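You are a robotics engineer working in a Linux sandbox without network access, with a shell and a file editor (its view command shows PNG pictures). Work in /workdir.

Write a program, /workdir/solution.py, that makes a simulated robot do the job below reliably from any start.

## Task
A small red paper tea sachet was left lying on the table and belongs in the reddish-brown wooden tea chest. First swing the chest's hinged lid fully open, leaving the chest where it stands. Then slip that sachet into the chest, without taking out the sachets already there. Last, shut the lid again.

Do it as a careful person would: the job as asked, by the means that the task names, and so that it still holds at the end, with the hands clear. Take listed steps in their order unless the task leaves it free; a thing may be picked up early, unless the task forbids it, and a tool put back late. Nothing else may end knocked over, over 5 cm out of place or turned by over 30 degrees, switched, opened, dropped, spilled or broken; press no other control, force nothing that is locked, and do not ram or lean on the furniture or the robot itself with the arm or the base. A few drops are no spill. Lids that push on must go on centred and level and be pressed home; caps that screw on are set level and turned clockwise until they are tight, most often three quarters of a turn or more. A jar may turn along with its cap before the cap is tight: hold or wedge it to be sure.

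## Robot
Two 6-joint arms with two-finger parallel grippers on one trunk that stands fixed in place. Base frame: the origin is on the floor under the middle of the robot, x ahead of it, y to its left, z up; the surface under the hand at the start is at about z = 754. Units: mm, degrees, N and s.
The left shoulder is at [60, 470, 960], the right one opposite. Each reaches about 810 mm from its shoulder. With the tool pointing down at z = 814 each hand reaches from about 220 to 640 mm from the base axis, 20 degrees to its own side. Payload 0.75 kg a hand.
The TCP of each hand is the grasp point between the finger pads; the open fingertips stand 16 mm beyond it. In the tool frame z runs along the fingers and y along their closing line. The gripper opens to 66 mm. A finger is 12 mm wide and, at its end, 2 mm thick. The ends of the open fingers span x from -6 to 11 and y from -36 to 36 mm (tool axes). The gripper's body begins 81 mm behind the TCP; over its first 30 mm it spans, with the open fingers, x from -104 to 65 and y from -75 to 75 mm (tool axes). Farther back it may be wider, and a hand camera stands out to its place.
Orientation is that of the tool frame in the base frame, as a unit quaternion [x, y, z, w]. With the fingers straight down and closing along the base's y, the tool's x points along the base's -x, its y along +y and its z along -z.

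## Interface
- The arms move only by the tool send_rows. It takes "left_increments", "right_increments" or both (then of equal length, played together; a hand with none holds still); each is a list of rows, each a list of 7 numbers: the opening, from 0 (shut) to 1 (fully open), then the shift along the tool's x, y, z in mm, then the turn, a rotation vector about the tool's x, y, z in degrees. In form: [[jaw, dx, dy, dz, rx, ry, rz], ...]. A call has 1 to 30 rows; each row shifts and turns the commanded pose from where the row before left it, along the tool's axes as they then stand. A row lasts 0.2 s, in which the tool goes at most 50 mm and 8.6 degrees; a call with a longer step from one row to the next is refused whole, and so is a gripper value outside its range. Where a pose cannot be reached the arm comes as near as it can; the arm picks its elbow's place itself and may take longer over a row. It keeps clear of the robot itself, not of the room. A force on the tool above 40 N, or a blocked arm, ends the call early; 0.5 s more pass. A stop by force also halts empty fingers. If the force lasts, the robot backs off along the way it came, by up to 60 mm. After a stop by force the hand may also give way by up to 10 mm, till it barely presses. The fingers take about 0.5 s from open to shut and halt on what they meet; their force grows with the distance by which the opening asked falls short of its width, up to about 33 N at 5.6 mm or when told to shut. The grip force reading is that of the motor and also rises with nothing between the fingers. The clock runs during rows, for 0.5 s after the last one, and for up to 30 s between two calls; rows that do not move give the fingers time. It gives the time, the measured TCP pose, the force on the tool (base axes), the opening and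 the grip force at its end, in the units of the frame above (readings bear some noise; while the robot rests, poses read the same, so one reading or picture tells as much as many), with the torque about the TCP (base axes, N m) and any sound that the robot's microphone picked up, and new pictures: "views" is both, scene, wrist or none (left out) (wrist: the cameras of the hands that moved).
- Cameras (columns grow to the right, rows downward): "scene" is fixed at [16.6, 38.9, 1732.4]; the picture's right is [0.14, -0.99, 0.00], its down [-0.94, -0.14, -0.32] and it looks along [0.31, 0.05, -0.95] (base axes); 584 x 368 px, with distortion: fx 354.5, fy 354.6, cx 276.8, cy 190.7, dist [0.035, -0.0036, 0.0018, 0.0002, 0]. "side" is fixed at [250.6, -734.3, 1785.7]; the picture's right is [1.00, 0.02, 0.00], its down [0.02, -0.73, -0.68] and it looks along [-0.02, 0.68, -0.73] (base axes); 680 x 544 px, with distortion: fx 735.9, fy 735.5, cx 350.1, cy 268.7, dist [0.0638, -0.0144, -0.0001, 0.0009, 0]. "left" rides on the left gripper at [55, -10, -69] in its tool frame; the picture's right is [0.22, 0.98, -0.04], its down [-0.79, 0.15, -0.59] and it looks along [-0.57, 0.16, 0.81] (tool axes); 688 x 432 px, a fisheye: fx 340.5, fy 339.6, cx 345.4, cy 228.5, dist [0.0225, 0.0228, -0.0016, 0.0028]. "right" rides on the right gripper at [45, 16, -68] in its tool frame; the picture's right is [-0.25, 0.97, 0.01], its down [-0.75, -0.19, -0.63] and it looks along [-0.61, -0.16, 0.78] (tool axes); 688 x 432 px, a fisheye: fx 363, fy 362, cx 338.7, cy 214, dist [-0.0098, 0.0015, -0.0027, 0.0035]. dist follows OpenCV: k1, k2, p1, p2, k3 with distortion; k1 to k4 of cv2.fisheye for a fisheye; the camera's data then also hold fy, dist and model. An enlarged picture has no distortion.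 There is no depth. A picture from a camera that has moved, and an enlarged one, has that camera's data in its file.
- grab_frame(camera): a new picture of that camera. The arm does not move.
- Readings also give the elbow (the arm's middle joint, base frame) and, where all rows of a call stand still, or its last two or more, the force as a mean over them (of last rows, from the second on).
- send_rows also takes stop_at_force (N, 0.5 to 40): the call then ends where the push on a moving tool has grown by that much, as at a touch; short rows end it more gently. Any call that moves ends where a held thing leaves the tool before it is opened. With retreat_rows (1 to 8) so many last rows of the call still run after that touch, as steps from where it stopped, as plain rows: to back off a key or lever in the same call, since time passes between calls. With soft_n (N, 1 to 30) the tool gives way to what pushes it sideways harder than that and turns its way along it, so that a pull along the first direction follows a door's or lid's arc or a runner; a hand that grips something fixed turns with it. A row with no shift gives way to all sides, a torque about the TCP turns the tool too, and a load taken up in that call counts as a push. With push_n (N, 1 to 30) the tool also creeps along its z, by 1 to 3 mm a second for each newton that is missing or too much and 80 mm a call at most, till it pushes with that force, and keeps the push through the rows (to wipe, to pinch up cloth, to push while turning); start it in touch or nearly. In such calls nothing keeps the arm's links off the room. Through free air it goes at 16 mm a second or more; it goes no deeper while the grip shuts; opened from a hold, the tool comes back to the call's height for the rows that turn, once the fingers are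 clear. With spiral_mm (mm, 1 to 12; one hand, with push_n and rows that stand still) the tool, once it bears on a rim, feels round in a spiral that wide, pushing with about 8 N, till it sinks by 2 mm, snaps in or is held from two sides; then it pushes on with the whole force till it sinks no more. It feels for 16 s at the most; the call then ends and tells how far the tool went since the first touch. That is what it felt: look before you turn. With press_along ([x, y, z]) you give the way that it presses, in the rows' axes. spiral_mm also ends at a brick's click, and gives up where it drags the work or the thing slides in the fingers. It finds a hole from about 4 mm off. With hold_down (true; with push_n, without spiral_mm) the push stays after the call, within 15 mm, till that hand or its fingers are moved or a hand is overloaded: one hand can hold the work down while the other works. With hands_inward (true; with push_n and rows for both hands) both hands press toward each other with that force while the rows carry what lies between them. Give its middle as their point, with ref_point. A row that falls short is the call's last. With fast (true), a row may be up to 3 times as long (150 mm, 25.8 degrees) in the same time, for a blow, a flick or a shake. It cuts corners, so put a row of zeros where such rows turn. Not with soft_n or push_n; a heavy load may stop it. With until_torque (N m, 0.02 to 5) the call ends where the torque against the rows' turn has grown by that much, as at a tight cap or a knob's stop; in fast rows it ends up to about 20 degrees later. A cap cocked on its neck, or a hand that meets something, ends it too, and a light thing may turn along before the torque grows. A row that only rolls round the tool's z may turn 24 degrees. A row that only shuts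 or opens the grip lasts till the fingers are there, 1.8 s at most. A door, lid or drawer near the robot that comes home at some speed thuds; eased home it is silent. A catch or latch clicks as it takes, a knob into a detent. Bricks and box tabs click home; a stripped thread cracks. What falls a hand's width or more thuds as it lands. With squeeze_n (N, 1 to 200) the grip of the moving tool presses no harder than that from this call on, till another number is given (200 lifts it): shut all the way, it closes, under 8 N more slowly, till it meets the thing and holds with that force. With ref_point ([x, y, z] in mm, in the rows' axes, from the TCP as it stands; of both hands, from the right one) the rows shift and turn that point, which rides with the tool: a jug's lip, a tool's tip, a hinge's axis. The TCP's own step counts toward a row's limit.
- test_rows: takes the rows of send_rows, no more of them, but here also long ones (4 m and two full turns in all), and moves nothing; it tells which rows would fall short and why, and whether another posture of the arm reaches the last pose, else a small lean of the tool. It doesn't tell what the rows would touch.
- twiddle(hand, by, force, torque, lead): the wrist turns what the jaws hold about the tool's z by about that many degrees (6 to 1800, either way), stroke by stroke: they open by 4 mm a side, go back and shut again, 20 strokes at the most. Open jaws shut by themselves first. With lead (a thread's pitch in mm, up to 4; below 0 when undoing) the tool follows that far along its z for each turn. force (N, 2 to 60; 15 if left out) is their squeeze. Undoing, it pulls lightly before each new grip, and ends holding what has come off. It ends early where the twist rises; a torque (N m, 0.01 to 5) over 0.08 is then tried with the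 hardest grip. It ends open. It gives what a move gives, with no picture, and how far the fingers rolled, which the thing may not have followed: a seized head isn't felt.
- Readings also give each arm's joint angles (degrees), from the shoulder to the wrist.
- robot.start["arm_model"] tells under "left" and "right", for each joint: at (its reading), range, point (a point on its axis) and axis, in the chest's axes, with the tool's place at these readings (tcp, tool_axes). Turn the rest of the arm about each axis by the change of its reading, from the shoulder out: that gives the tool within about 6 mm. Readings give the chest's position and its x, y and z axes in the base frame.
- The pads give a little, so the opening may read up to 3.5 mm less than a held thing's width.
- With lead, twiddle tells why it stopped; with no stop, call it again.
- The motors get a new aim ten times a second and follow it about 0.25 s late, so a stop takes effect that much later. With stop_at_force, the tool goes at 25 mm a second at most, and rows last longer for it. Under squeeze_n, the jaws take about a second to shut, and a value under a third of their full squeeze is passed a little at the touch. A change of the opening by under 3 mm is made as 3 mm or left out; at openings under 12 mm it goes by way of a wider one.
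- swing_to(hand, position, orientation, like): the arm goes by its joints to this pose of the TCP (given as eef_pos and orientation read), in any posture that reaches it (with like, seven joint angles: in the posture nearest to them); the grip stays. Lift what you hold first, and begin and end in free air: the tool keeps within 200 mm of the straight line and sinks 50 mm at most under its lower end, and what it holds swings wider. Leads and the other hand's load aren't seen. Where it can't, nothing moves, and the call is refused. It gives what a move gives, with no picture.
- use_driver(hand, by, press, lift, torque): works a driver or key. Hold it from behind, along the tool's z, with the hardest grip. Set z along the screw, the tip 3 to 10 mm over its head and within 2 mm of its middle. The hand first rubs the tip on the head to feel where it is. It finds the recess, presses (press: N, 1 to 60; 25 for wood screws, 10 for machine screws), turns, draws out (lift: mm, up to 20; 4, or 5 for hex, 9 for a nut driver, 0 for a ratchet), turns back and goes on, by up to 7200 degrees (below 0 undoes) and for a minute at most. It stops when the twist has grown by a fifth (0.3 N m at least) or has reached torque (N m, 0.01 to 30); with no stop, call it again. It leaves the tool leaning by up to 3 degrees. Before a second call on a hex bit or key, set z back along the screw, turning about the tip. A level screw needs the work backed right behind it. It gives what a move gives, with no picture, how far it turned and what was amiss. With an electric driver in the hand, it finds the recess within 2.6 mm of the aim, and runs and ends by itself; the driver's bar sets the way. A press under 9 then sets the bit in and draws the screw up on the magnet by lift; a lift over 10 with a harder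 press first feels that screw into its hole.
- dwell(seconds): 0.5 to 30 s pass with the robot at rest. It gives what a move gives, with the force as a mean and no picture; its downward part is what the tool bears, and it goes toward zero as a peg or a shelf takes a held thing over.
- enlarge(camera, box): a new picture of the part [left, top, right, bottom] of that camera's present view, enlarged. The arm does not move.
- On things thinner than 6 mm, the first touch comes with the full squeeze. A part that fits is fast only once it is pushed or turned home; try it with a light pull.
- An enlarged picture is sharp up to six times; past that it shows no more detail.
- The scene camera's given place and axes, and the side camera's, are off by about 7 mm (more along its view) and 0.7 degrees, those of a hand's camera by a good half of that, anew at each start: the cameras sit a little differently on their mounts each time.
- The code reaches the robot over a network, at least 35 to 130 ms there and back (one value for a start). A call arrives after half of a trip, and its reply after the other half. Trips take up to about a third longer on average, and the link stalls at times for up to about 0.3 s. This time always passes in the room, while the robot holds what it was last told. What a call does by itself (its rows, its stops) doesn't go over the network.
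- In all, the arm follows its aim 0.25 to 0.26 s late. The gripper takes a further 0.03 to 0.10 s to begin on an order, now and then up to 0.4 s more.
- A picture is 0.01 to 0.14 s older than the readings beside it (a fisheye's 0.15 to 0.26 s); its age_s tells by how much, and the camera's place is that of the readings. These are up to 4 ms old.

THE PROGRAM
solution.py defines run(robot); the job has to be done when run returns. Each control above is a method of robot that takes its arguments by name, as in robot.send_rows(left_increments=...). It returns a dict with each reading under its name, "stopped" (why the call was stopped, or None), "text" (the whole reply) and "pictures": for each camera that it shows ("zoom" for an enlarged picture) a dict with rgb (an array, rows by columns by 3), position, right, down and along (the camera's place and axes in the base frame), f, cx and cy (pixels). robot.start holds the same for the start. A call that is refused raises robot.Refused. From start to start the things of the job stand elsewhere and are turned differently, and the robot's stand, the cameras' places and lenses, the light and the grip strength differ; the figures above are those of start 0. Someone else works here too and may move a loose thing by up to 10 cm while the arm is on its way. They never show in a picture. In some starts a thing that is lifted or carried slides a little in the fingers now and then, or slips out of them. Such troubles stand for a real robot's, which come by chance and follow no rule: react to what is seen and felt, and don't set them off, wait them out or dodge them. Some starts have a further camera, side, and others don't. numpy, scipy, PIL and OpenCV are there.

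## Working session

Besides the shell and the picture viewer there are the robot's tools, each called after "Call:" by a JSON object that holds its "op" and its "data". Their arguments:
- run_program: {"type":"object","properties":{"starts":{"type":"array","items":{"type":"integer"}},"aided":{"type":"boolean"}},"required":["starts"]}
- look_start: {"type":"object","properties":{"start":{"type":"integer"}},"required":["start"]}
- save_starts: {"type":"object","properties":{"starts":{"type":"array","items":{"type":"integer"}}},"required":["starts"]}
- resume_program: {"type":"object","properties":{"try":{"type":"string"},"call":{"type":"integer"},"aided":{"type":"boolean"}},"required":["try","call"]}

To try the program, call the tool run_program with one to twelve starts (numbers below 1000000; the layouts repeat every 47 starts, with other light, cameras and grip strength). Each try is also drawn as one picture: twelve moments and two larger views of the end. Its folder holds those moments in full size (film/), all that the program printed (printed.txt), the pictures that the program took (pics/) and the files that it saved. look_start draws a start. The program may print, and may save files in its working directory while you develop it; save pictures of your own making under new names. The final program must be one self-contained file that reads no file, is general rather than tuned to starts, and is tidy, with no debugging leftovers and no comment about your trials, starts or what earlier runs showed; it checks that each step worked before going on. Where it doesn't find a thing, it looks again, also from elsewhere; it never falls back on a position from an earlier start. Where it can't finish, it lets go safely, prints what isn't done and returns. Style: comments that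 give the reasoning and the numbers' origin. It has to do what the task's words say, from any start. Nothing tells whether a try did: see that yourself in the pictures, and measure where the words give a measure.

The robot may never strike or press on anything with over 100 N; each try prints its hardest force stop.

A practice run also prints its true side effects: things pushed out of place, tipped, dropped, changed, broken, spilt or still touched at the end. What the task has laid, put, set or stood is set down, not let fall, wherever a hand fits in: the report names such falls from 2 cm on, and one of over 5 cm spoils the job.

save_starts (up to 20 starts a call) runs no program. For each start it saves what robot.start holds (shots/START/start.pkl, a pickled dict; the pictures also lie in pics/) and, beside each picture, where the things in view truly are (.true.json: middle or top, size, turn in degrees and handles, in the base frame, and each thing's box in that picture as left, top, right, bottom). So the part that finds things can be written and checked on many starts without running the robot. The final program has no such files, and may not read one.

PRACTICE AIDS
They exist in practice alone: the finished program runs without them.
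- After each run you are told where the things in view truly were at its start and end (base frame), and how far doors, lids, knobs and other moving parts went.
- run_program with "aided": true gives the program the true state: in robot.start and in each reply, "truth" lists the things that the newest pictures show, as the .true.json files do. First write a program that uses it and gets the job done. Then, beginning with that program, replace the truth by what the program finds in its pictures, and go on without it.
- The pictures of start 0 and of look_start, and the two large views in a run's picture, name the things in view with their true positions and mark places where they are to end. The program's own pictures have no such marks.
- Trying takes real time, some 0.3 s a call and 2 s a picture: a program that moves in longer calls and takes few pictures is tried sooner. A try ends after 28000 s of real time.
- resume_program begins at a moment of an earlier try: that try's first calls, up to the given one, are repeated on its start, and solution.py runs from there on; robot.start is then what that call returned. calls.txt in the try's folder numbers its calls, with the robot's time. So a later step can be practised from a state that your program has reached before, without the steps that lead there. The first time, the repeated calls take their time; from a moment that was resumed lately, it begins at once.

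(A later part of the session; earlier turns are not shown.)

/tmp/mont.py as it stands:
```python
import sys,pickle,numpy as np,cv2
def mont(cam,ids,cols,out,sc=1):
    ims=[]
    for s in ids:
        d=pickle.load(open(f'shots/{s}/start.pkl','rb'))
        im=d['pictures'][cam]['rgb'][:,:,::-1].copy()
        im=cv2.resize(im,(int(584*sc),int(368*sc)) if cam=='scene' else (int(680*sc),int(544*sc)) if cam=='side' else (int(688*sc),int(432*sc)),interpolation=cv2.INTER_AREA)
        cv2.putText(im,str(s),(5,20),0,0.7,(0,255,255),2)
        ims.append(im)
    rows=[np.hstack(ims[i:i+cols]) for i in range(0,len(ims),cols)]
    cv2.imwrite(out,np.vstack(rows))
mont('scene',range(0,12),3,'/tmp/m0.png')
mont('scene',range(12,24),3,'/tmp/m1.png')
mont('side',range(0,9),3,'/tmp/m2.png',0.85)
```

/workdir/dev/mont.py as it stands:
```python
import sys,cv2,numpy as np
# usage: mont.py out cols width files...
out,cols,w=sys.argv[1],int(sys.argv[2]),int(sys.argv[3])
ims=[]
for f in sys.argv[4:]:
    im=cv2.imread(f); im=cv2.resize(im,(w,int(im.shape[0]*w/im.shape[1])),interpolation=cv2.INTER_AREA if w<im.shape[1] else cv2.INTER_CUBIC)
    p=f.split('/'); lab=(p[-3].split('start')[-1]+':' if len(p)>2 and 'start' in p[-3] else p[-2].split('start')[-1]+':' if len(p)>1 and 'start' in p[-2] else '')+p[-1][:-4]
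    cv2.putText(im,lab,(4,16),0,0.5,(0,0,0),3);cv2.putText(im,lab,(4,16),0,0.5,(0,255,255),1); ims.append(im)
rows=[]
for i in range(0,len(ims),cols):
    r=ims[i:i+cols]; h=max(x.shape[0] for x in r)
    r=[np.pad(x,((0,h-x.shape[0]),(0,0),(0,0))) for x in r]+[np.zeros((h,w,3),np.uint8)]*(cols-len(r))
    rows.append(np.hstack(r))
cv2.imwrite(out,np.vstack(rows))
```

```bash
cd /workdir && sed -n 901,1230p solution.py
```

```text
    def best_way(self, arm, choices, way, cost, opening):
        """The choice for one arm, where `way` gives the poses that each choice has to reach."""
        plan = self.best_plan([arm], choices, lambda arm, *c: arm.ease_along(way(*c), opening), cost)
        return plan[2]

    def views(self):
        """Pictures to search in: the fixed cameras', then the hands' from high over the table."""
        for arm in self.arms:
            arm.park()
        for camera in ("scene", "side"):
            if camera in self.robot.start["pictures"]:
                yield camera, View(self.robot.grab_frame(camera=camera)["pictures"][camera])
        for y, arm in product((100, 250, 400), self.arms):
            arm.swing(pose(downward(-90 * arm.side), (330, y * arm.side, TABLE_Z + 300)))
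            view = arm.look()
            arm.park()
            yield arm.name, view

    def enlarged(self, camera, view, points):
        """The part of a fixed camera's view that holds the points. A hand's is close enough as it is."""
        if view.fisheye:
            return view
        pixels = np.clip(view.project(points), 0, view.size)
        middle, half = (pixels.max(0) + pixels.min(0)) / 2, np.maximum(np.ptp(pixels, axis=0) / 2 + 15, 50)
        box = np.r_[np.maximum(middle - half, 0), np.minimum(middle + half, view.size)]
        return View(self.robot.enlarge(camera=camera, box=box.astype(int).tolist())["pictures"]["zoom"])

    def find_chest(self):
        """Looks where it was last seen, then wherever something is like it. The chest bears out
        0.6 to 0.9 of the model's edges, other things less."""
        known = [self.chest] if self.chest else []
        for camera, view in self.views():
            likely = red_rectangles(view, level_grid((500, 0, TABLE_Z + 60), 600, 5), (175, 315), 0.14, 3)
            best = least = 0.55 if known else 0.62
            for guess in known + [Chest(shifted(T, -60 * UP), 1.0, 0) for T in likely]:
                corners = guess.world(list(product((-90, 120), (-165, 165), (0, 200))))
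                overview = self.enlarged(camera, view, corners)
                chest, share = fit_chest(overview, guess)
                if share > best:
                    best, self.chest, self.overview = share, chest, overview
                if share > 0.7:
                    break
            if best > least:
                return
        raise Setback("the chest was not found")

    def locate(self, arm, doubt=CLOSELY, angles=None, along=None):
        """Learns from the hand camera where the hand is against the chest, and the lid's angle.
        With `along`, the hand's place is corrected only in that direction."""
        if angles is None:
            angles = [Chest.OPEN if self.chest.angle > Chest.OPEN - 1.5 else self.chest.angle]
        view = arm.look()
        if arm.held:
            arm.check_held(view)
        T, angle, share = arm.sight_chest(view, self.chest, angles, *doubt)
        if share < 0.5:
            raise Setback("the hand camera does not show the chest where it was")
        if along is not None:
            T = shifted(arm.tool(), nudge(arm.tool(), T)[:3] @ along * along)
        arm.learn(T)
        self.chest.angle = np.clip(angle, 0, Chest.OPEN)


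# ------------------------------------------------------------------- the lid

class Lid:
    """Opening and shutting. The left hand works the lid, the right one steadies the chest."""

    # The hinge is about as stiff as the chest's grip on the table. Past this angle the force on
    # the lid is mostly level and would slide the chest, so there the other hand holds it down.
    HALF_OPEN = 45

    def __init__(self, place):
        self.place = place
        self.arm, self.helper = place.arms
        self.surveyed = None    # the angle that the hand camera last measured

    def is_open(self):
        # The scene camera may be 5 degrees off, so it only confirms that the lid has stayed up.
        return self.place.chest.angle > Chest.OPEN - 12 and (self.surveyed or 0) > Chest.OPEN - 3

    def is_shut(self):
        # From above, a lid that is ajar looks much like a shut one. The hand camera sees the gap,
        # which is a millimetre wide at 0.35 degrees.
        return self.place.chest.angle < 20 and self.surveyed < 0.35

    def survey(self, low, high, arm=None):
        """Looks from where both base and lid are in view, which tells the angle to a degree. It is
        sought between low and high. An upright lid's lean shows only from above its top."""
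        place, arm, chest = self.place, arm or self.arm, self.place.chest

        def way(back, turn, pitch):
            spot = (-back - 10, -1.5 * turn, 250) if high > 85 else (-back, -1.5 * turn, 170)
            return [placing(downward(chest.yaw + turn, pitch), TIP, chest.world(spot))]

        choice = place.best_way(arm, product((115, 140), range(-45, 46, 15), (20, 30)), way,
                                lambda back, turn, pitch: abs(turn) / 15 + pitch / 10 - back / 25, JAWS)
        arm.approach(*way(*choice), jaw=JAWS)
        low, high = np.clip((low, high), 0, Chest.OPEN)
        place.locate(arm, ROUGHLY, np.linspace(low, high, int(high - low) // 6 + 2))
        if self.surveyed is None:   # the fixed camera's error is the same for both arms
            self.helper.estimate[6:] = arm.estimate[6:]
        self.surveyed = chest.angle

    def turn_by_knob(self, goal):
        """Pinches the knob, which then pivots between the pads, and leads it along its arc."""
        place, chest = self.place, self.place.chest
        start, lifting = chest.angle, goal > chest.angle

        def pinch(angle, roll, pitch):
            # The knob's middle stands 12 mm off the lid. It is taken as deep between the fingers
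            # as leaves their nearer corner 3 mm clear of the wood.
            (x, corner), slant = (1.3, 2.8) if lifting else (4, -4.4), np.radians(pitch + start)
            depth = min((9 - corner * np.cos(slant)) / np.sin(slant), 11.5)
            R = chest.T[:3, :3] @ rot("y", angle) @ rot("x", roll) @ downward(0, pitch + angle)
            return placing(R, (x, 0, TIP[2] - depth), chest.knob(angle))

        def before(T, distance):
            # At an upright lid the fingers come in almost level, and sagging would catch its rim.
            return shifted(drawn_back(T, distance), 9 * (not lifting) * UP)

        def way(*choice):
            # The first look needs both ends of the lid. An upright one shows them only from lower down.
            arc = [pinch(angle, *choice) for angle in np.linspace(start, goal, 3)]
            lookout = drawn_back(arc[0], 85) if lifting else shifted(drawn_back(arc[0], 115), -55 * UP)
            return lookout, before(arc[0], 65), *arc, drawn_back(arc[-1], 30)

        def plan(arm):
            pitches = (30, 40, 20, 50) if lifting else (75, 65, 85, 55)
            return place.best_plan([arm], product(range(-60, 61, 15), pitches),
                                   lambda arm, *choice: arm.ease_along(way(*choice), 45),
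                                   lambda roll, pitch: abs(roll) / 15 + pitches.index(pitch) / 2)

        room, arm, choice = plan(self.arm)
        if room < 1 and self.helper.parked:     # a far chest that faces the other shoulder
            room, arm, choice = max((room, arm, choice), plan(self.helper), key=lambda p: p[0])
        if arm is self.helper:
            self.arm.park()
            self.survey(start, start, arm)
        arm.approach(way(*choice)[0], jaw=45)
        # The closer the look, the less of the chest it shows and the more glare misleads it. So each
        # is given only the doubt that the way since the last one leaves.
        place.locate(arm, (3, 1) if lifting else (8, 2))
        run_up = before(pinch(chest.angle, *choice), 25)
        arm.move(drawn_back(run_up, 40), run_up)
        trim = run_up[:3, 3] - arm.tool()[:3, 3]    # by how much the arm falls short on this way
        place.locate(arm, (2, 0.6))
        target = pinch(chest.angle, *choice)
        for attempt in range(3):
            if attempt:     # the joints stick on short moves, so each attempt takes a run-up
                arm.move(before(target, 25))
            arm.move(shifted(target, trim), step=10)
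            trim += target[:3, 3] - arm.tool()[:3, 3]
            miss = (inverse(arm.tool()) @ target)[:3, 3]
            if np.all(np.abs(miss) < np.add((4, 6, 5), attempt)):   # there the pads are 16 mm wide
                break
        arm.grip(0, squeeze_n=25)
        if arm.opening < 5:
            raise Setback("the fingers missed the knob")
        with suppress(Setback):     # should the knob slip out, the survey tells how far it got
            # The lead of 5 mm makes up for the arm's sag under the lid.
            arm.move(*[shifted(pinch(angle, *choice), 5 * lifting * UP)
                       for angle in np.linspace(chest.angle, goal, 10)])
        arm.grip(45)
        arm.move(drawn_back(arm.tool(), 30))
        if arm is self.helper:
            arm.park()
        self.survey(*sorted((start, goal)))

    def hold_chest(self):
        """The helper lays its shut fingers across the rim of the side wall and presses down."""
        place, arm, chest = self.place, self.helper, self.place.chest

        def way(x, beyond, turn, pitch):
            # The soft arm presses with some 15 N when sent 7 mm too deep. That is surer than
            # push_n, whose force reading holds as much friction.
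            T = placing(downward(chest.yaw - turn * arm.side, pitch), (8.4 + beyond / 5, 0, TIP[2] - beyond),
                        chest.world((x, 144 * arm.side, 45)))
            pressing = shifted(T, 7 * (T[:3, 0] - UP))
            return shifted(drawn_back(T, 60), 50 * UP), shifted(T, 25 * UP), T, pressing

        def cost(x, beyond, turn, pitch):
            return -x / 8 - beyond + abs(turn - 70) / 15 + abs(pitch - 55) / 10

        def plan():
            choices = product((-45, -58, -68), (12, 6, 0), range(30, 101, 10), (45, 55, 60, 65))
            return way(*place.best_way(arm, choices, way, cost, 0))

        far = plan()[0]
        arm.approach(shifted(drawn_back(far, 70), 40 * UP), far, jaw=45)
        place.locate(arm, ROUGHLY)
        _, near, touching, pressing = plan()    # anew, now that the hand's error is known
        arm.move(near, strict=False)
        place.locate(arm)
        arm.grip(0, squeeze_n=20)
        arm.move(touching, pressing, step=8, strict=False)
        if not 5 < arm.tool()[2, 3] - pressing[2, 3] < 30:      # the rim keeps them some 13 mm short
            raise Setback("the helper's fingers did not come to rest on the rim")

    def let_chest_go(self):
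        """Lifts the fingers off the rim before drawing them back, lest they drag the chest."""
        arm = self.helper
        if not arm.parked:
            T = arm.tool()
            arm.move(shifted(T, 25 * (UP - T[:3, 0])), shifted(drawn_back(T, 130), 100 * UP), strict=False)
            arm.park()

    @contextmanager
    def steadied(self):
        try:
            self.hold_chest()
            yield
        finally:
            self.let_chest_go()

    def touching(self, angle, outside, depth, y, R):
        """The pose in which the shut fingers, `depth` past the lid's front edge, touch the lid."""
        chest = self.place.chest
        fingers = np.concatenate([finger_outline(0, side, np.arange(80.0)) for side in (-1, 1)])
        on_lid = (fingers - TIP) @ R.T @ chest.T[:3, :3] @ rot("y", angle) / chest.scale
        along, across = on_lid[:, 0] + depth, on_lid[:, 2]
        if outside:
            z = 36 - across[along > 0].min()
        else:       # the rim of the lid's front wall or its ceiling, whichever comes first
            z = min(-across[abs(along - 3) < 3].max(initial=-99), 30 - across[along > 0].max())
        return placing(R, TIP, chest.world(apply(chest.lid(angle), (depth - 155, y, z))))

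    def push_open(self):
        """Pushes the half-open lid from inside. The first push ends well short of the stop and
        shows how far the lid trails the hand, so that the second does not shove the chest."""
        arm, chest = self.arm, self.place.chest
        start = chest.angle

        def touch(angle, y, turn, pitch):
            R = downward(chest.yaw + turn, np.interp(angle, (self.HALF_OPEN, Chest.OPEN), (55, pitch)))
            depth = np.interp(angle, (self.HALF_OPEN, 70), (30, 22))
            return self.touching(angle, False, depth, y * arm.side, R)

        def way(*choice):
            poses = [touch(angle, *choice) for angle in (start - 10, 70, 100)]
            return drawn_back(poses[0], 60), *poses

        # Pushing on the helper's half of the lid turns the chest less.
        choices = product(range(-40, 81, 30), range(-60, 61, 15), (25, 40, 55, 70))
        choice = self.place.best_way(arm, choices, way,
                                     lambda y, turn, pitch: y / 20 + abs(turn) / 30 + pitch / 20, 0)
        goal, errors = 78 if start < 70 else Chest.OPEN, arm.errors
        for _ in range(4):
            before = chest.angle
            arm.errors = errors     # the pushes must be alike for the lag to carry over
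            poses = [touch(angle, *choice) for angle in np.r_[np.arange(before - 10, goal, 4), goal]]
            arm.move(drawn_back(poses[0], 60), jaw=0)
            arm.move(*poses)
            arm.move(touch(goal - 15, *choice), drawn_back(touch(goal - 15, *choice), 40))
            self.survey(before, goal)
            # A lid that has not moved is at its stop, unless the hand may have fallen short of it.
            reached = before > start + 1 or goal > before + 12
            if chest.angle > Chest.OPEN - 0.5 or (reached and chest.angle < before + 1):
                break
            if goal < Chest.OPEN:   # the lag grows by some 40 % on the way to the stop
                goal = Chest.OPEN + 1 + 1.4 * np.clip(goal - chest.angle, 0, 10)
            else:
                goal += min(Chest.OPEN + 1.5 - chest.angle, 5)
        if not self.is_open():
            raise Setback("the lid did not go fully open")

    def push_shut(self):
        """Eases the half-open lid down from above, and presses on till it gives no more."""
        arm, chest = self.arm, self.place.chest
        start = chest.angle

        def touch(angle, y, turn, pitch):
            return self.touching(angle, True, 32, y, downward(chest.yaw + turn, pitch))

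        def way(*choice):
            poses = [touch(angle, *choice) for angle in (start + 8, start / 2, -4)]
            over = shifted(poses[0], 45 * UP)
            return shifted(over, -80 * chest.T[:3, 0]), over, *poses

        def cost(y, turn, pitch):       # beside the knob, and not slanting across it
            return 9 * (y * turn > 0) + abs(turn) / 30 + pitch / 10

        choices = product((-30, 30), range(-60, 61, 15), (35, 45, 55, 65))
        choice = self.place.best_way(arm, choices, way, cost, 0)
        angles = np.r_[np.arange(start + 8, 8, -4), np.arange(7, -3, -1.5)]
        arm.move(*way(*choice)[:2], *[touch(angle, *choice) for angle in angles], jaw=0)
        for angle in range(-4, -13, -2):    # 4 mm each
            height = arm.tool()[2, 3]
            arm.move(touch(angle, *choice))
            if arm.tool()[2, 3] > height - 1.5:
                break
        arm.move(shifted(arm.tool(), 40 * UP))
        self.survey(0, start)

    def open(self):
        chest = self.place.chest
        self.survey(chest.angle - 18, chest.angle + 18)
        if chest.angle < self.HALF_OPEN - 8:
            self.turn_by_knob(self.HALF_OPEN + 2)
        if chest.angle < self.HALF_OPEN - 8:
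            raise Setback("the lid did not come up with the knob")
        with self.steadied():
            self.push_open()

    def shut(self):
        chest = self.place.chest
        self.survey(chest.angle - 18, chest.angle + 18)
        if chest.angle > self.HALF_OPEN + 15:
            with self.steadied():
                self.turn_by_knob(self.HALF_OPEN)
        if chest.angle > self.HALF_OPEN + 15:
            raise Setback("the lid did not come down with the knob")
        self.push_shut()


# ---------------------------------------------------------------- the sachet

def astride(sachet, flip, lean, side, roll, push, slide=0):
    """The open hand across the sachet's width with one fingertip on the table, `push` mm past
    that side's edge, and the other raised by the roll. It stands `slide` mm off the middle."""
    corner = 5 * np.sign(lean)      # of the fingertip, which is lowest when the hand leans
    T = placing(rot("x", -roll * side) @ downward(0, lean), TIP + (corner, side * JAWS / 2, 0),
                np.array([slide - corner, side * (sachet.half[1] - push), -sachet.half[2]]))
    return sachet.T @ pose(rot("z", flip)) @ T


def above_table(T):
    """Room under the hand, less 15 mm for things that lie on the table."""
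    return apply(T, hand_outline(JAWS))[:, 2].min() - TABLE_Z - 15
```

```bash
cd /workdir && sed -n 1231,1530p solution.py
```

```text
def carrying(A, B, long_way):
    """Poses from A to B that turn about the upright and tilt only late. The long way round
    serves where the short one would run the wrist into its stop."""
    yaw = wrap(heading(B[:3, 1]) - heading(A[:3, 1]))
    yaw -= 360 * np.sign(yaw) * long_way
    tilt = to_rotvec(rot("z", -yaw) @ B[:3, :3] @ A[:3, :3].T)
    return [pose(rot("z", yaw * k) @ from_rotvec(tilt * k * k) @ A[:3, :3], A[:3, 3] * (1 - k) + B[:3, 3] * k)
            for k in np.linspace(0.1, 1, 10)]


class Stowing:
    """Taking the sachet off the table and standing it in a free compartment."""

    SLOPES = (58, 51, 65, 44, 72)   # at which it may be stood, best first: the others lean at 58
    SQUEEZE = 8                     # N: ample for a few grams, and too little to crumple it
    BARE = 48                       # of table round its middle: half its width, a nudge, a finger

    def __init__(self, place):
        self.place = place
        self.before = None      # the compartments' colours as the lid was opened
        self.slot = None        # y of the compartment that is to take the sachet
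        self.picked_at = None   # the tool's pose where the sachet was taken up

    def is_done(self):
        """Whether one of the eight compartments has changed colour against the others, by 0.5 in
        the logarithm. The first look tells where there is room: bare wood is dark, most in blue."""
        chest, view = self.place.chest, self.place.overview
        patches = [chest.world(level_grid((x, y, 33), 12, 2)) for x in (-33, 30) for y in Chest.SLOTS]
        colours = np.log([sample(view.rgb, view.project(patch)).mean((0, 1)) + 10 for patch in patches])
        if self.picked_at is None:
            self.before = colours
            self.slot = Chest.SLOTS[np.argmin((colours[:4] + (0, 0, 0.4)).max(1))]
        change = colours - self.before
        return np.linalg.norm(change - np.median(change, 0), axis=1).max() > 0.5

    def find(self):
        """The sachet, and the picture that shows it."""
        place, chest = self.place, self.place.chest
        grid = level_grid((450, 0, TABLE_Z + 2.5), 500, 3)
        for camera, view in place.views():
            hidden = chest.hides(grid, view.pose[:3, 3], 3)
            for T in red_rectangles(view, grid, Sachet.SIZE[:2] * chest.scale, 0.8, 5, hidden):
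                guess = Sachet(T, chest.scale)
                sachet, share = fit_sachet(place.enlarged(camera, view, guess.corners()), guess)
                if share > 0.78:
                    return sachet, view
        raise Setback("the sachet was not found")

    def bare_table(self, sachet, view):
        """A function from points to their distance from the table's edge and from other things.
        The chest and the robot's plate are left out, since their shapes are known anyway."""
        grid, eye = level_grid(sachet.centre, 360, 3), view.pose[:3, 3]
        # The sachet and its shadow, up to 18 mm wide, may cover part of the table's edge,
        # which is therefore drawn through from what shows on either side.
        covered = box_distance(apply(inverse(sachet.T), grid), -sachet.half, sachet.half) < 18
        seen = sharp_edges(view, grid) & ~(covered | self.place.chest.hides(grid, eye, 15)
                                           | behind(grid, eye, [PLATFORM], 20))
        near = (seen & (np.linalg.norm(grid - sachet.centre, axis=2) < 200)).astype(np.uint8)
        lines, through = cv2.HoughLinesP(near, 1, np.pi / 180, 25, minLineLength=55, maxLineGap=45), 0 * near
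        if lines is not None:
            cv2.polylines(through, lines.reshape(-1, 2, 2), False, 1)
        bounds = cKDTree(grid[np.where(covered, through > 0, seen) | ~view.shows(view.project(grid))])
        return lambda points: bounds.query(points)[0]

    def room(self, arm, poses, opening):
        """The least room that the arm has at the poses, with the chest in the way too."""
        chest, hand = self.place.chest, hand_outline(opening)
        return min(min(arm.ease(T, opening), chest.distance(apply(T, hand)).min()) for T in poses)

    def in_slot(self, held, slope):
        """The tool pose that leans the held sachet on the divider like the others, as deep as
        the fingers allow: they are too wide for the compartment and stay 5 mm above its walls."""
        chest, R = self.place.chest, rot("y", -slope)
        rise = Sachet.SIZE[0] / 2 - (Chest.DIVIDER[2] - Chest.FLOOR) / R[2, 0]
        middle = Chest.DIVIDER + (0, self.slot, 0) + R @ (rise, 0, 5)
        T = pose(chest.T[:3, :3] @ R, chest.world(middle)) @ inverse(held.T)
        lack = max(50 - chest.own(apply(T, TIP))[2], 2)
        return shifted(T, chest.T[:3, :3] @ R[:, 0] * lack * chest.scale / R[2, 0])

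    def plan_pick(self, sachet):
        """The same arm must also reach the compartment, holding the sachet as it took it."""
        @lru_cache
        def room_at_slot(arm, lean):
            held = Sachet(inverse(astride(sachet, 0, lean, 1, 0, -3, 12)) @ sachet.T, sachet.scale)
            return max(min(arm.ease(T), above_table(T)) for T in (self.in_slot(held, s) for s in self.SLOPES))

        def room(arm, *choice):
            poses = [astride(sachet, *choice, *stage) for stage in ((10, -6), (0, 11), (0, 11, 12))]
            return min(self.room(arm, poses + [shifted(poses[0], 100 * UP)], JAWS),
                       2 * room_at_slot(arm, choice[1]) + 5)

        return self.place.best_plan(self.place.arms, product((0, 180), (-20, -10, 0, 10), (-1, 1)), room,
                                    lambda flip, lean, side: abs(lean) / 6)

    @staticmethod
    def come_down(arm, sachet, hover, T, jaw):
        """Sets the fingers down at T, steering by the sachet. They are sent too deep, so that
        stopping short proves a touch; the result is how much higher than T that was."""
        for stop, doubt in ((hover, ROUGHLY), (shifted(T, 22 * UP), CLOSELY)):
            arm.approach(stop, jaw=jaw)
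            tool, share = arm.sight_sachet(arm.look(), sachet, *doubt)
            if share < 0.6:
                raise Setback("the sachet is no longer where it was")
            arm.learn(tool)
        for depth in (4, 8):
            arm.move(shifted(T, -depth * UP), step=6)
            high = arm.tool()[2, 3] - T[2, 3]
            if high > 1.5 - depth:
                return high
        raise Setback("the fingers met nothing where they came down")

    def slide(self, sachet, bare):
        """Where the open hand would not fit round the sachet, the fingertips press on top of it and
        slide it to the nearest place where it will: straight, or round the chest's corner. Tells
        whether there was such a way."""
        chest, spread = self.place.chest, 24

        def cost(course):
            # It should come no nearer to the table's edge or to other things, and end well clear.
            clear = bare(sachet.centre + course)
            lack = max(min(clear[0], self.BARE) - clear.min(), 0) + max(self.BARE + 12 - clear[-1], 0)
            return np.linalg.norm(np.diff(course, axis=0), axis=1).sum() + 10 * lack

        @lru_cache(None)
        def room_after(*shift):
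            return self.plan_pick(Sachet(shifted(sachet.T, shift), sachet.scale))[0]

        courses = [np.r_[np.linspace((0, 0, 0), bend, 8, endpoint=False), np.linspace(bend, (x, y, 0), 9)]
                   @ chest.T[:3, :3].T for x in range(-100, 161, 20) for y in range(-260, 261, 20)
                   for bend in ((x / 2, y / 2, 0), (x, 0, 0), (0, y, 0), (x / 4, y, 0))]
        outline = apply(sachet.T, sachet.outline_from(sachet.centre + 500 * UP)[::6, 0] * sachet.scale)
        gap = min(chest.distance(outline).min() - 1, 5)
        for wanted, course in product((11, 6), sorted(courses, key=cost)):
            if ((sachet.centre + course[-1])[0] < PLATFORM[1][0] + 60
                    or chest.distance(outline + course[:, None]).min() < gap
                    or room_after(*course[-1]) < wanted):
                continue

            def way(yaw, pitch):
                corner = TIP + (5 * np.sign(pitch), 0, 0)
                T = placing(downward(yaw, pitch), corner, sachet.centre + sachet.half * UP)
                return [drawn_back(T, 100)] + [shifted(T, shift) for shift in course[::4]]

            room, arm, choice = self.place.best_plan(
                self.place.arms, product(range(-150, 181, 30), (0, 15, -15, -30)),
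                lambda arm, *c: self.room(arm, way(*c), spread), lambda yaw, pitch: abs(pitch) / 10)
            if room > 3:
                hover, *poses = way(*choice)
                high = self.come_down(arm, sachet, hover, poses[0], spread)
                arm.move(*[shifted(T, (high - 3) * UP) for T in poses[1:]], step=8)
                arm.move(shifted(arm.tool(), 30 * UP))
                return True
        return False

    def pick(self, sachet, arm, choice):
        """The jaws may be only a millimetre wider than the sachet. So one finger is set down
        beside it and keeps nudging it along while the hand rolls upright: the other finger then
        comes down just beyond the far edge."""
        def hand(*stage):
            return astride(sachet, *choice, *stage)

        high = self.come_down(arm, sachet, shifted(hand(10, -6), 100 * UP), hand(10, -6), JAWS)
        arm.move(*[shifted(hand(9 - k, 2 + k), high * UP) for k in np.linspace(0, 9, 8)], step=3)
        # Held off its middle, it later reaches down to the compartment's floor.
        arm.move(shifted(hand(0, 11, 14), (high - 1.5) * UP), step=4)
        if arm.tool()[2, 3] - hand(0, 11)[2, 3] - high > 3.5:
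            raise Setback("a finger came down on the sachet")
        arm.grip(0, squeeze_n=self.SQUEEZE)
        centred = hand(0, sachet.half[1] - JAWS / 2, 11)
        arm.held = Sachet(inverse(centred) @ sachet.T @ pose(rot("z", choice[0])), sachet.scale)
        self.picked_at = arm.tool()
        arm.move(shifted(arm.tool(), 18 * UP), step=8)
        arm.check_held(arm.look())

    def take_up(self):
        """Picks the sachet up, after sliding it clear if need be; gives the arm that has it."""
        for slides_left in (3, 2, 1, 0):
            sachet, view = self.find()
            bare = self.bare_table(sachet, view)
            room, arm, choice = self.plan_pick(sachet)
            lies_clear = room >= 6 and bare(sachet.centre) > self.BARE
            if lies_clear or not slides_left or not self.slide(sachet, bare):
                break
        if room < -3:
            raise Setback("no hand can get round the sachet")
        self.pick(sachet, arm, choice)
        return arm

    def put_in(self, arm):
        """Carries it low to the compartment, looking on the way how it sits in the fingers."""
        place, chest = self.place, self.place.chest

        def way(slope, long_way, turn):
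            # From the lookout the camera sees the base past the sachet, from closer up only the lid.
            lookout = placing(downward(chest.yaw + turn, 25), TIP, chest.world((-125, -turn, 130)))
            raised = shifted(arm.tool(), (lookout[2, 3] - arm.tool()[2, 3]) * UP)
            # It goes round the chest's corner, where it would land flat on the table if it slipped.
            # At 55 mm above its place, its lower edge clears the front wall by 15.
            out = shifted(raised, min(nudge(raised, lookout)[:3] @ chest.T[:3, 0], 0) * chest.T[:3, 0])
            target = self.in_slot(arm.held, slope)
            over = shifted(target, 55 * UP)
            return (raised, *map(arm.within_reach, (out, *carrying(out, lookout, long_way))),
                    shifted(over, -110 * chest.T[:3, 0]), over, target)

        def cost(slope, long_way, turn):
            return self.SLOPES.index(slope) / 2 + long_way + abs(turn) / 20

        slopes = [s for s in self.SLOPES if above_table(self.in_slot(arm.held, s)) > 0] or [min(self.SLOPES)]
        choice = place.best_way(arm, product(slopes, (False, True), (0, -25, 25)), way, cost, JAWS)
        poses = way(*choice)
        # The sachet has fixed the hand's height and tilt, but may itself have been pushed along the
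        # table. The lid alone tells the place along the hinge well, but not the distance from it.
        for leg, doubt, along in ((poses[:-3], ((14, 14, 3), 0.8), None),
                                  (poses[-3:-1], CLOSELY, chest.T[:3, 1])):
            arm.move(*leg)
            place.locate(arm, doubt, [Chest.OPEN], along)
        target = self.in_slot(arm.held, choice[0])
        arm.move(shifted(target, 45 * UP), target, step=8)
        arm.check_held(arm.look())
        # It is let go only once its lower edge is within 2 cm of the compartment's floor. Otherwise
        # it has swung in the fingers and can be stood upright only after being taken up anew.
        if chest.own(apply(arm.tool(), arm.held.corners()))[:, 2].min() > Chest.FLOOR + 19:
            arm.move(*poses[-2:-4:-1])
            self.put_back()
            raise Setback("the sachet caught on the compartment's edge")
        # Upward too, lest the sagging fingers drag the chest by its dividers.
        arm.let_go(shifted(drawn_back(arm.tool(), 25), 12 * UP))
        arm.move(shifted(drawn_back(arm.tool(), 30), 60 * UP))

    def stow(self):
        self.put_in(next((arm for arm in self.place.arms if arm.holds()), None) or self.take_up())

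    def put_back(self):
        """Lays a sachet that could not be stowed down where it was taken up."""
        for arm in self.place.arms:
            if arm.holds():
                arm.move(arm.aloft(arm.tool()), strict=False)
                arm.swing(arm.aloft(self.picked_at))
                arm.move(shifted(self.picked_at, 100 * UP), self.picked_at, step=15)
                arm.let_go(shifted(self.picked_at, 18 * UP))
                self.picked_at = None


# ------------------------------------------------------------------- the job

def withdraw(place):
    """Lets go of the knob and backs the hands out the way their fingers point. A hand that has
    the sachet only rises clear of the chest, so that the sachet stays low."""
    for arm in place.arms:
        try:
            if arm.holds():
                arm.move(shifted(arm.tool(), max(TABLE_Z + 140 - arm.tool()[2, 3], 0) * UP), strict=False)
            elif not arm.parked:
                if arm.jaw == 0 and arm.opening > 3:
                    arm.release(min(arm.opening + 25, JAWS))
                arm.move(shifted(drawn_back(arm.tool(), 70), 15 * UP), strict=False)
                arm.park()
        except (Setback, place.robot.Refused) as trouble:
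            print(f"The {arm.name} hand could not withdraw: {trouble}")


def achieve(place, name, act, is_done, tries=6):
    """Looks, acts and looks again, till the pictures show the step done or the tries are spent."""
    place.chosen.clear()
    for attempt in range(tries + 1):
        try:
            if not any(arm.holds() for arm in place.arms):
                place.find_chest()
                if is_done():
                    return True
            if attempt < tries:
                place.failed.update(place.chosen)
                place.chosen.clear()
                act()
        except (Setback, place.robot.Refused) as trouble:
            print(f"Setback while trying to {name}: {trouble}")
            withdraw(place)
    return False


def run(robot):
    place = Workplace(robot)
    lid, stowing = Lid(place), Stowing(place)
    steps = [("open the lid", lid.open, lid.is_open),
             ("put the sachet into the chest", stowing.stow, stowing.is_done),
             ("shut the lid", lid.shut, lid.is_shut)]
    for number, step in enumerate(steps):
        if not achieve(place, *step):
            with suppress(Setback, robot.Refused):
                stowing.put_back()
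            withdraw(place)
            print("Not done:", "; ".join(name for name, _, _ in steps[number:]))
            return
    print("Done: the sachet is in the chest and the lid is shut.")
```

```bash
cd /workdir && python3 dev/mont.py /tmp/m_mid.png 6 320 runs/043_start10*/film/08_*.png runs/044_start10*/film/08_*.png && python3 dev/mont.py /tmp/m_end.png 6 320 runs/043_start10*/film/11_*.png runs/044_start10*/film/11_*.png && grep -nE "open\(|truth|TRUTH|imwrite|pickle|\.save" solution.py; md5sum solution.py
```

```text
979:    def is_open(self):
1129:    def push_open(self):
1165:        if not self.is_open():
1196:    def open(self):
1204:            self.push_open()
b7c81fc4200aa2a72763d22abadd0d19  solution.py
```

View /tmp/m_mid.png

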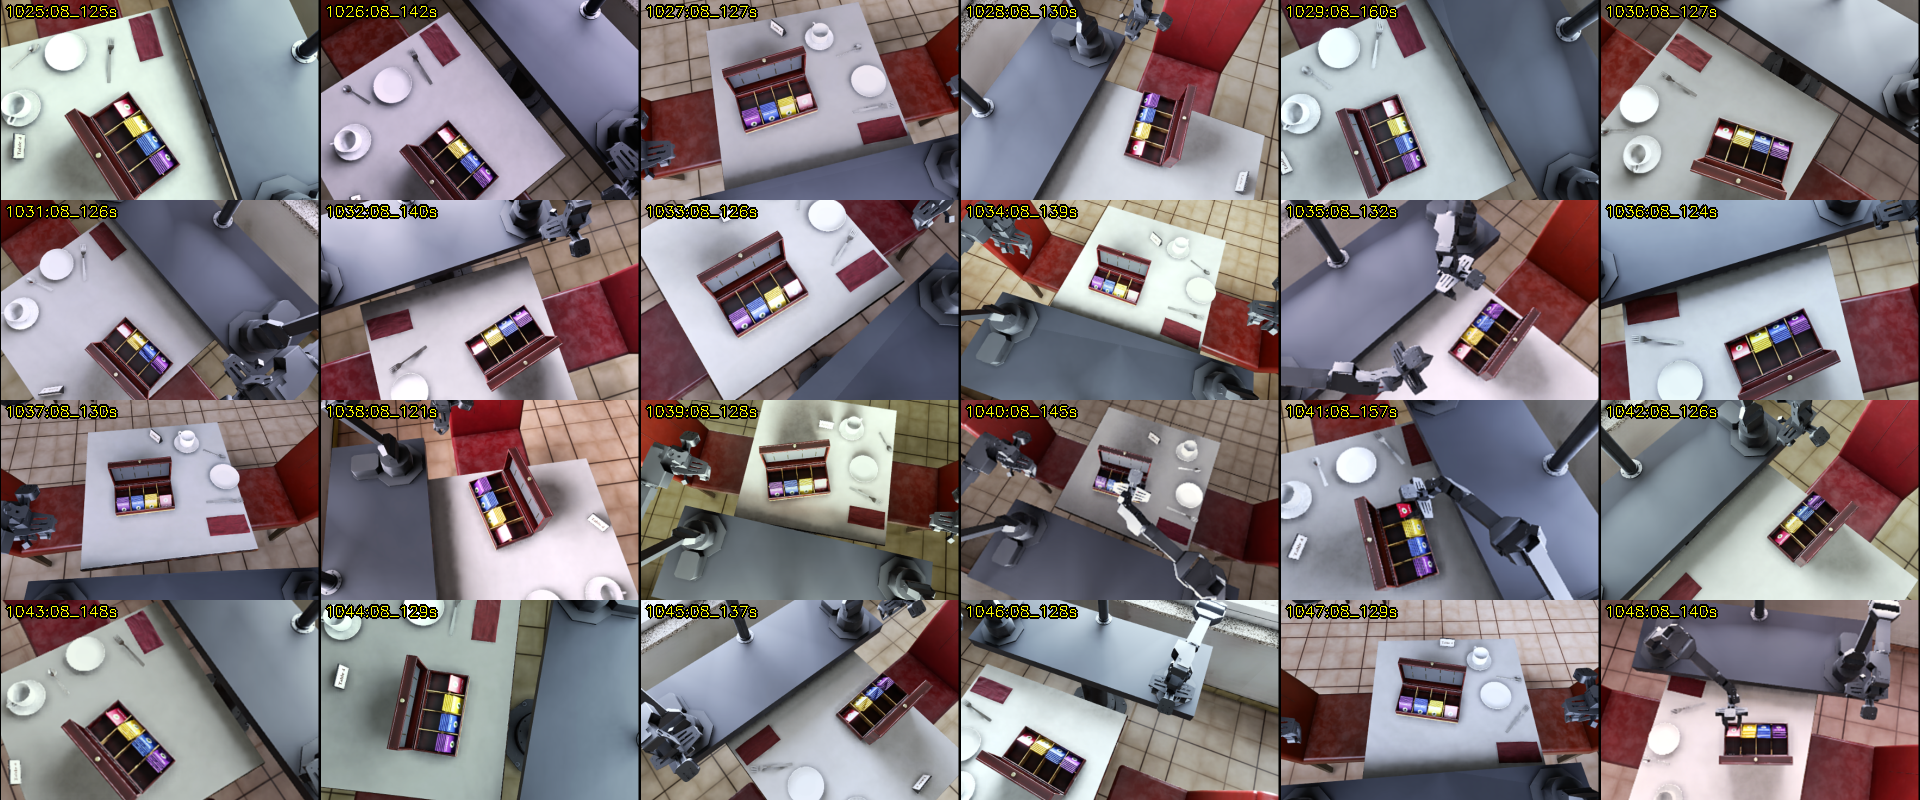

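View /tmp/m_end.png

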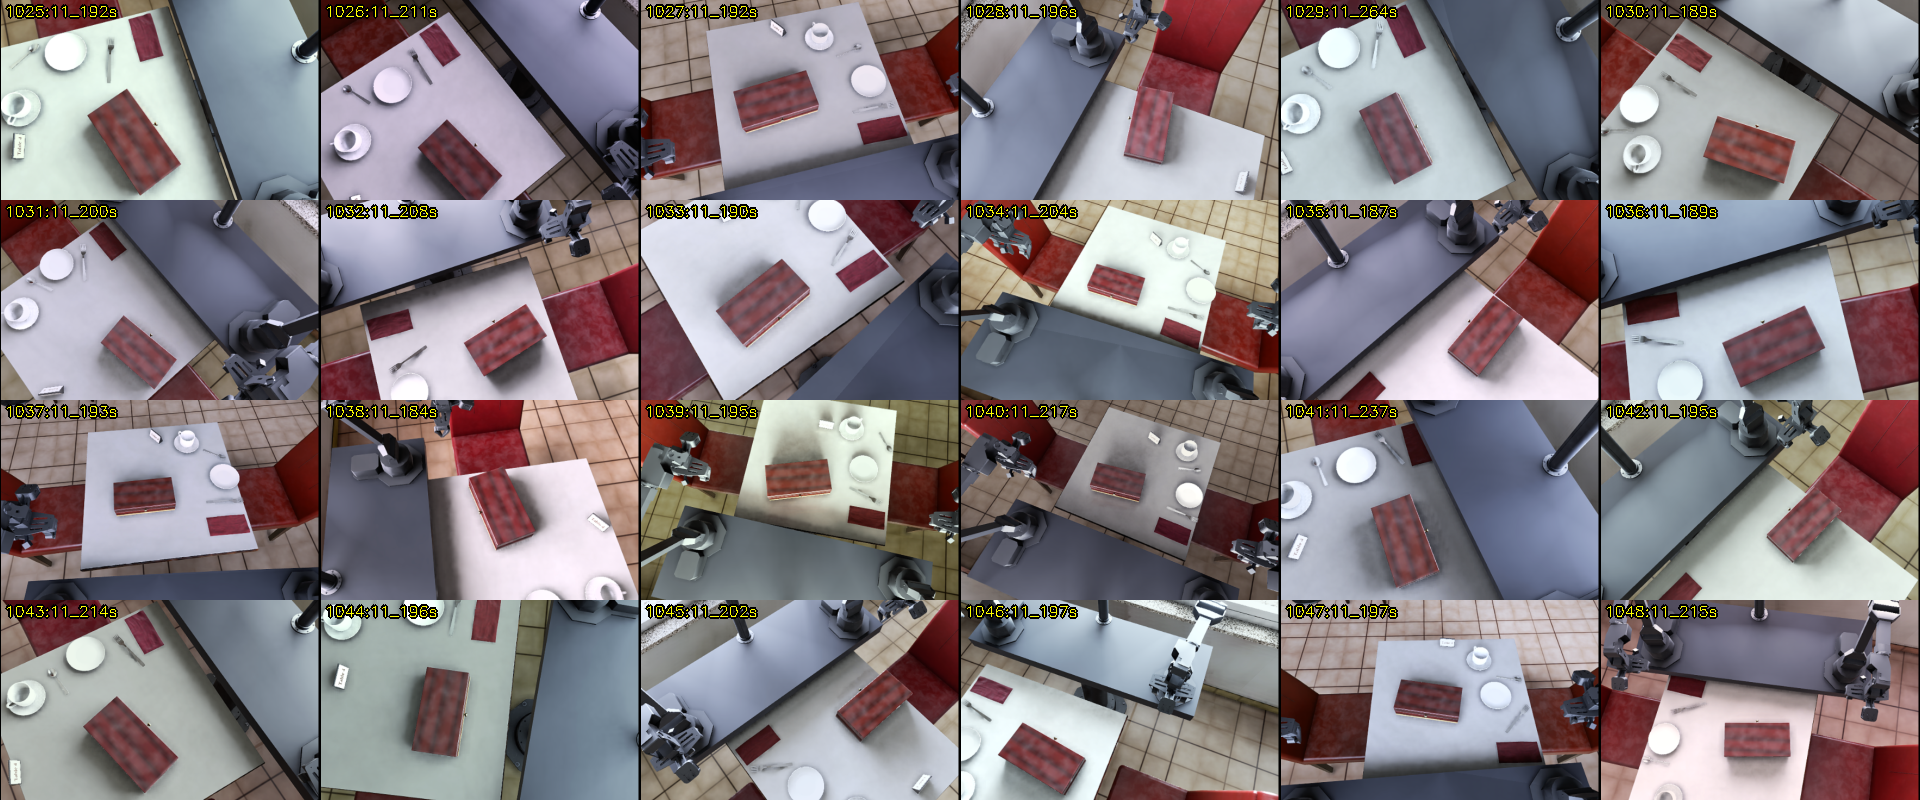

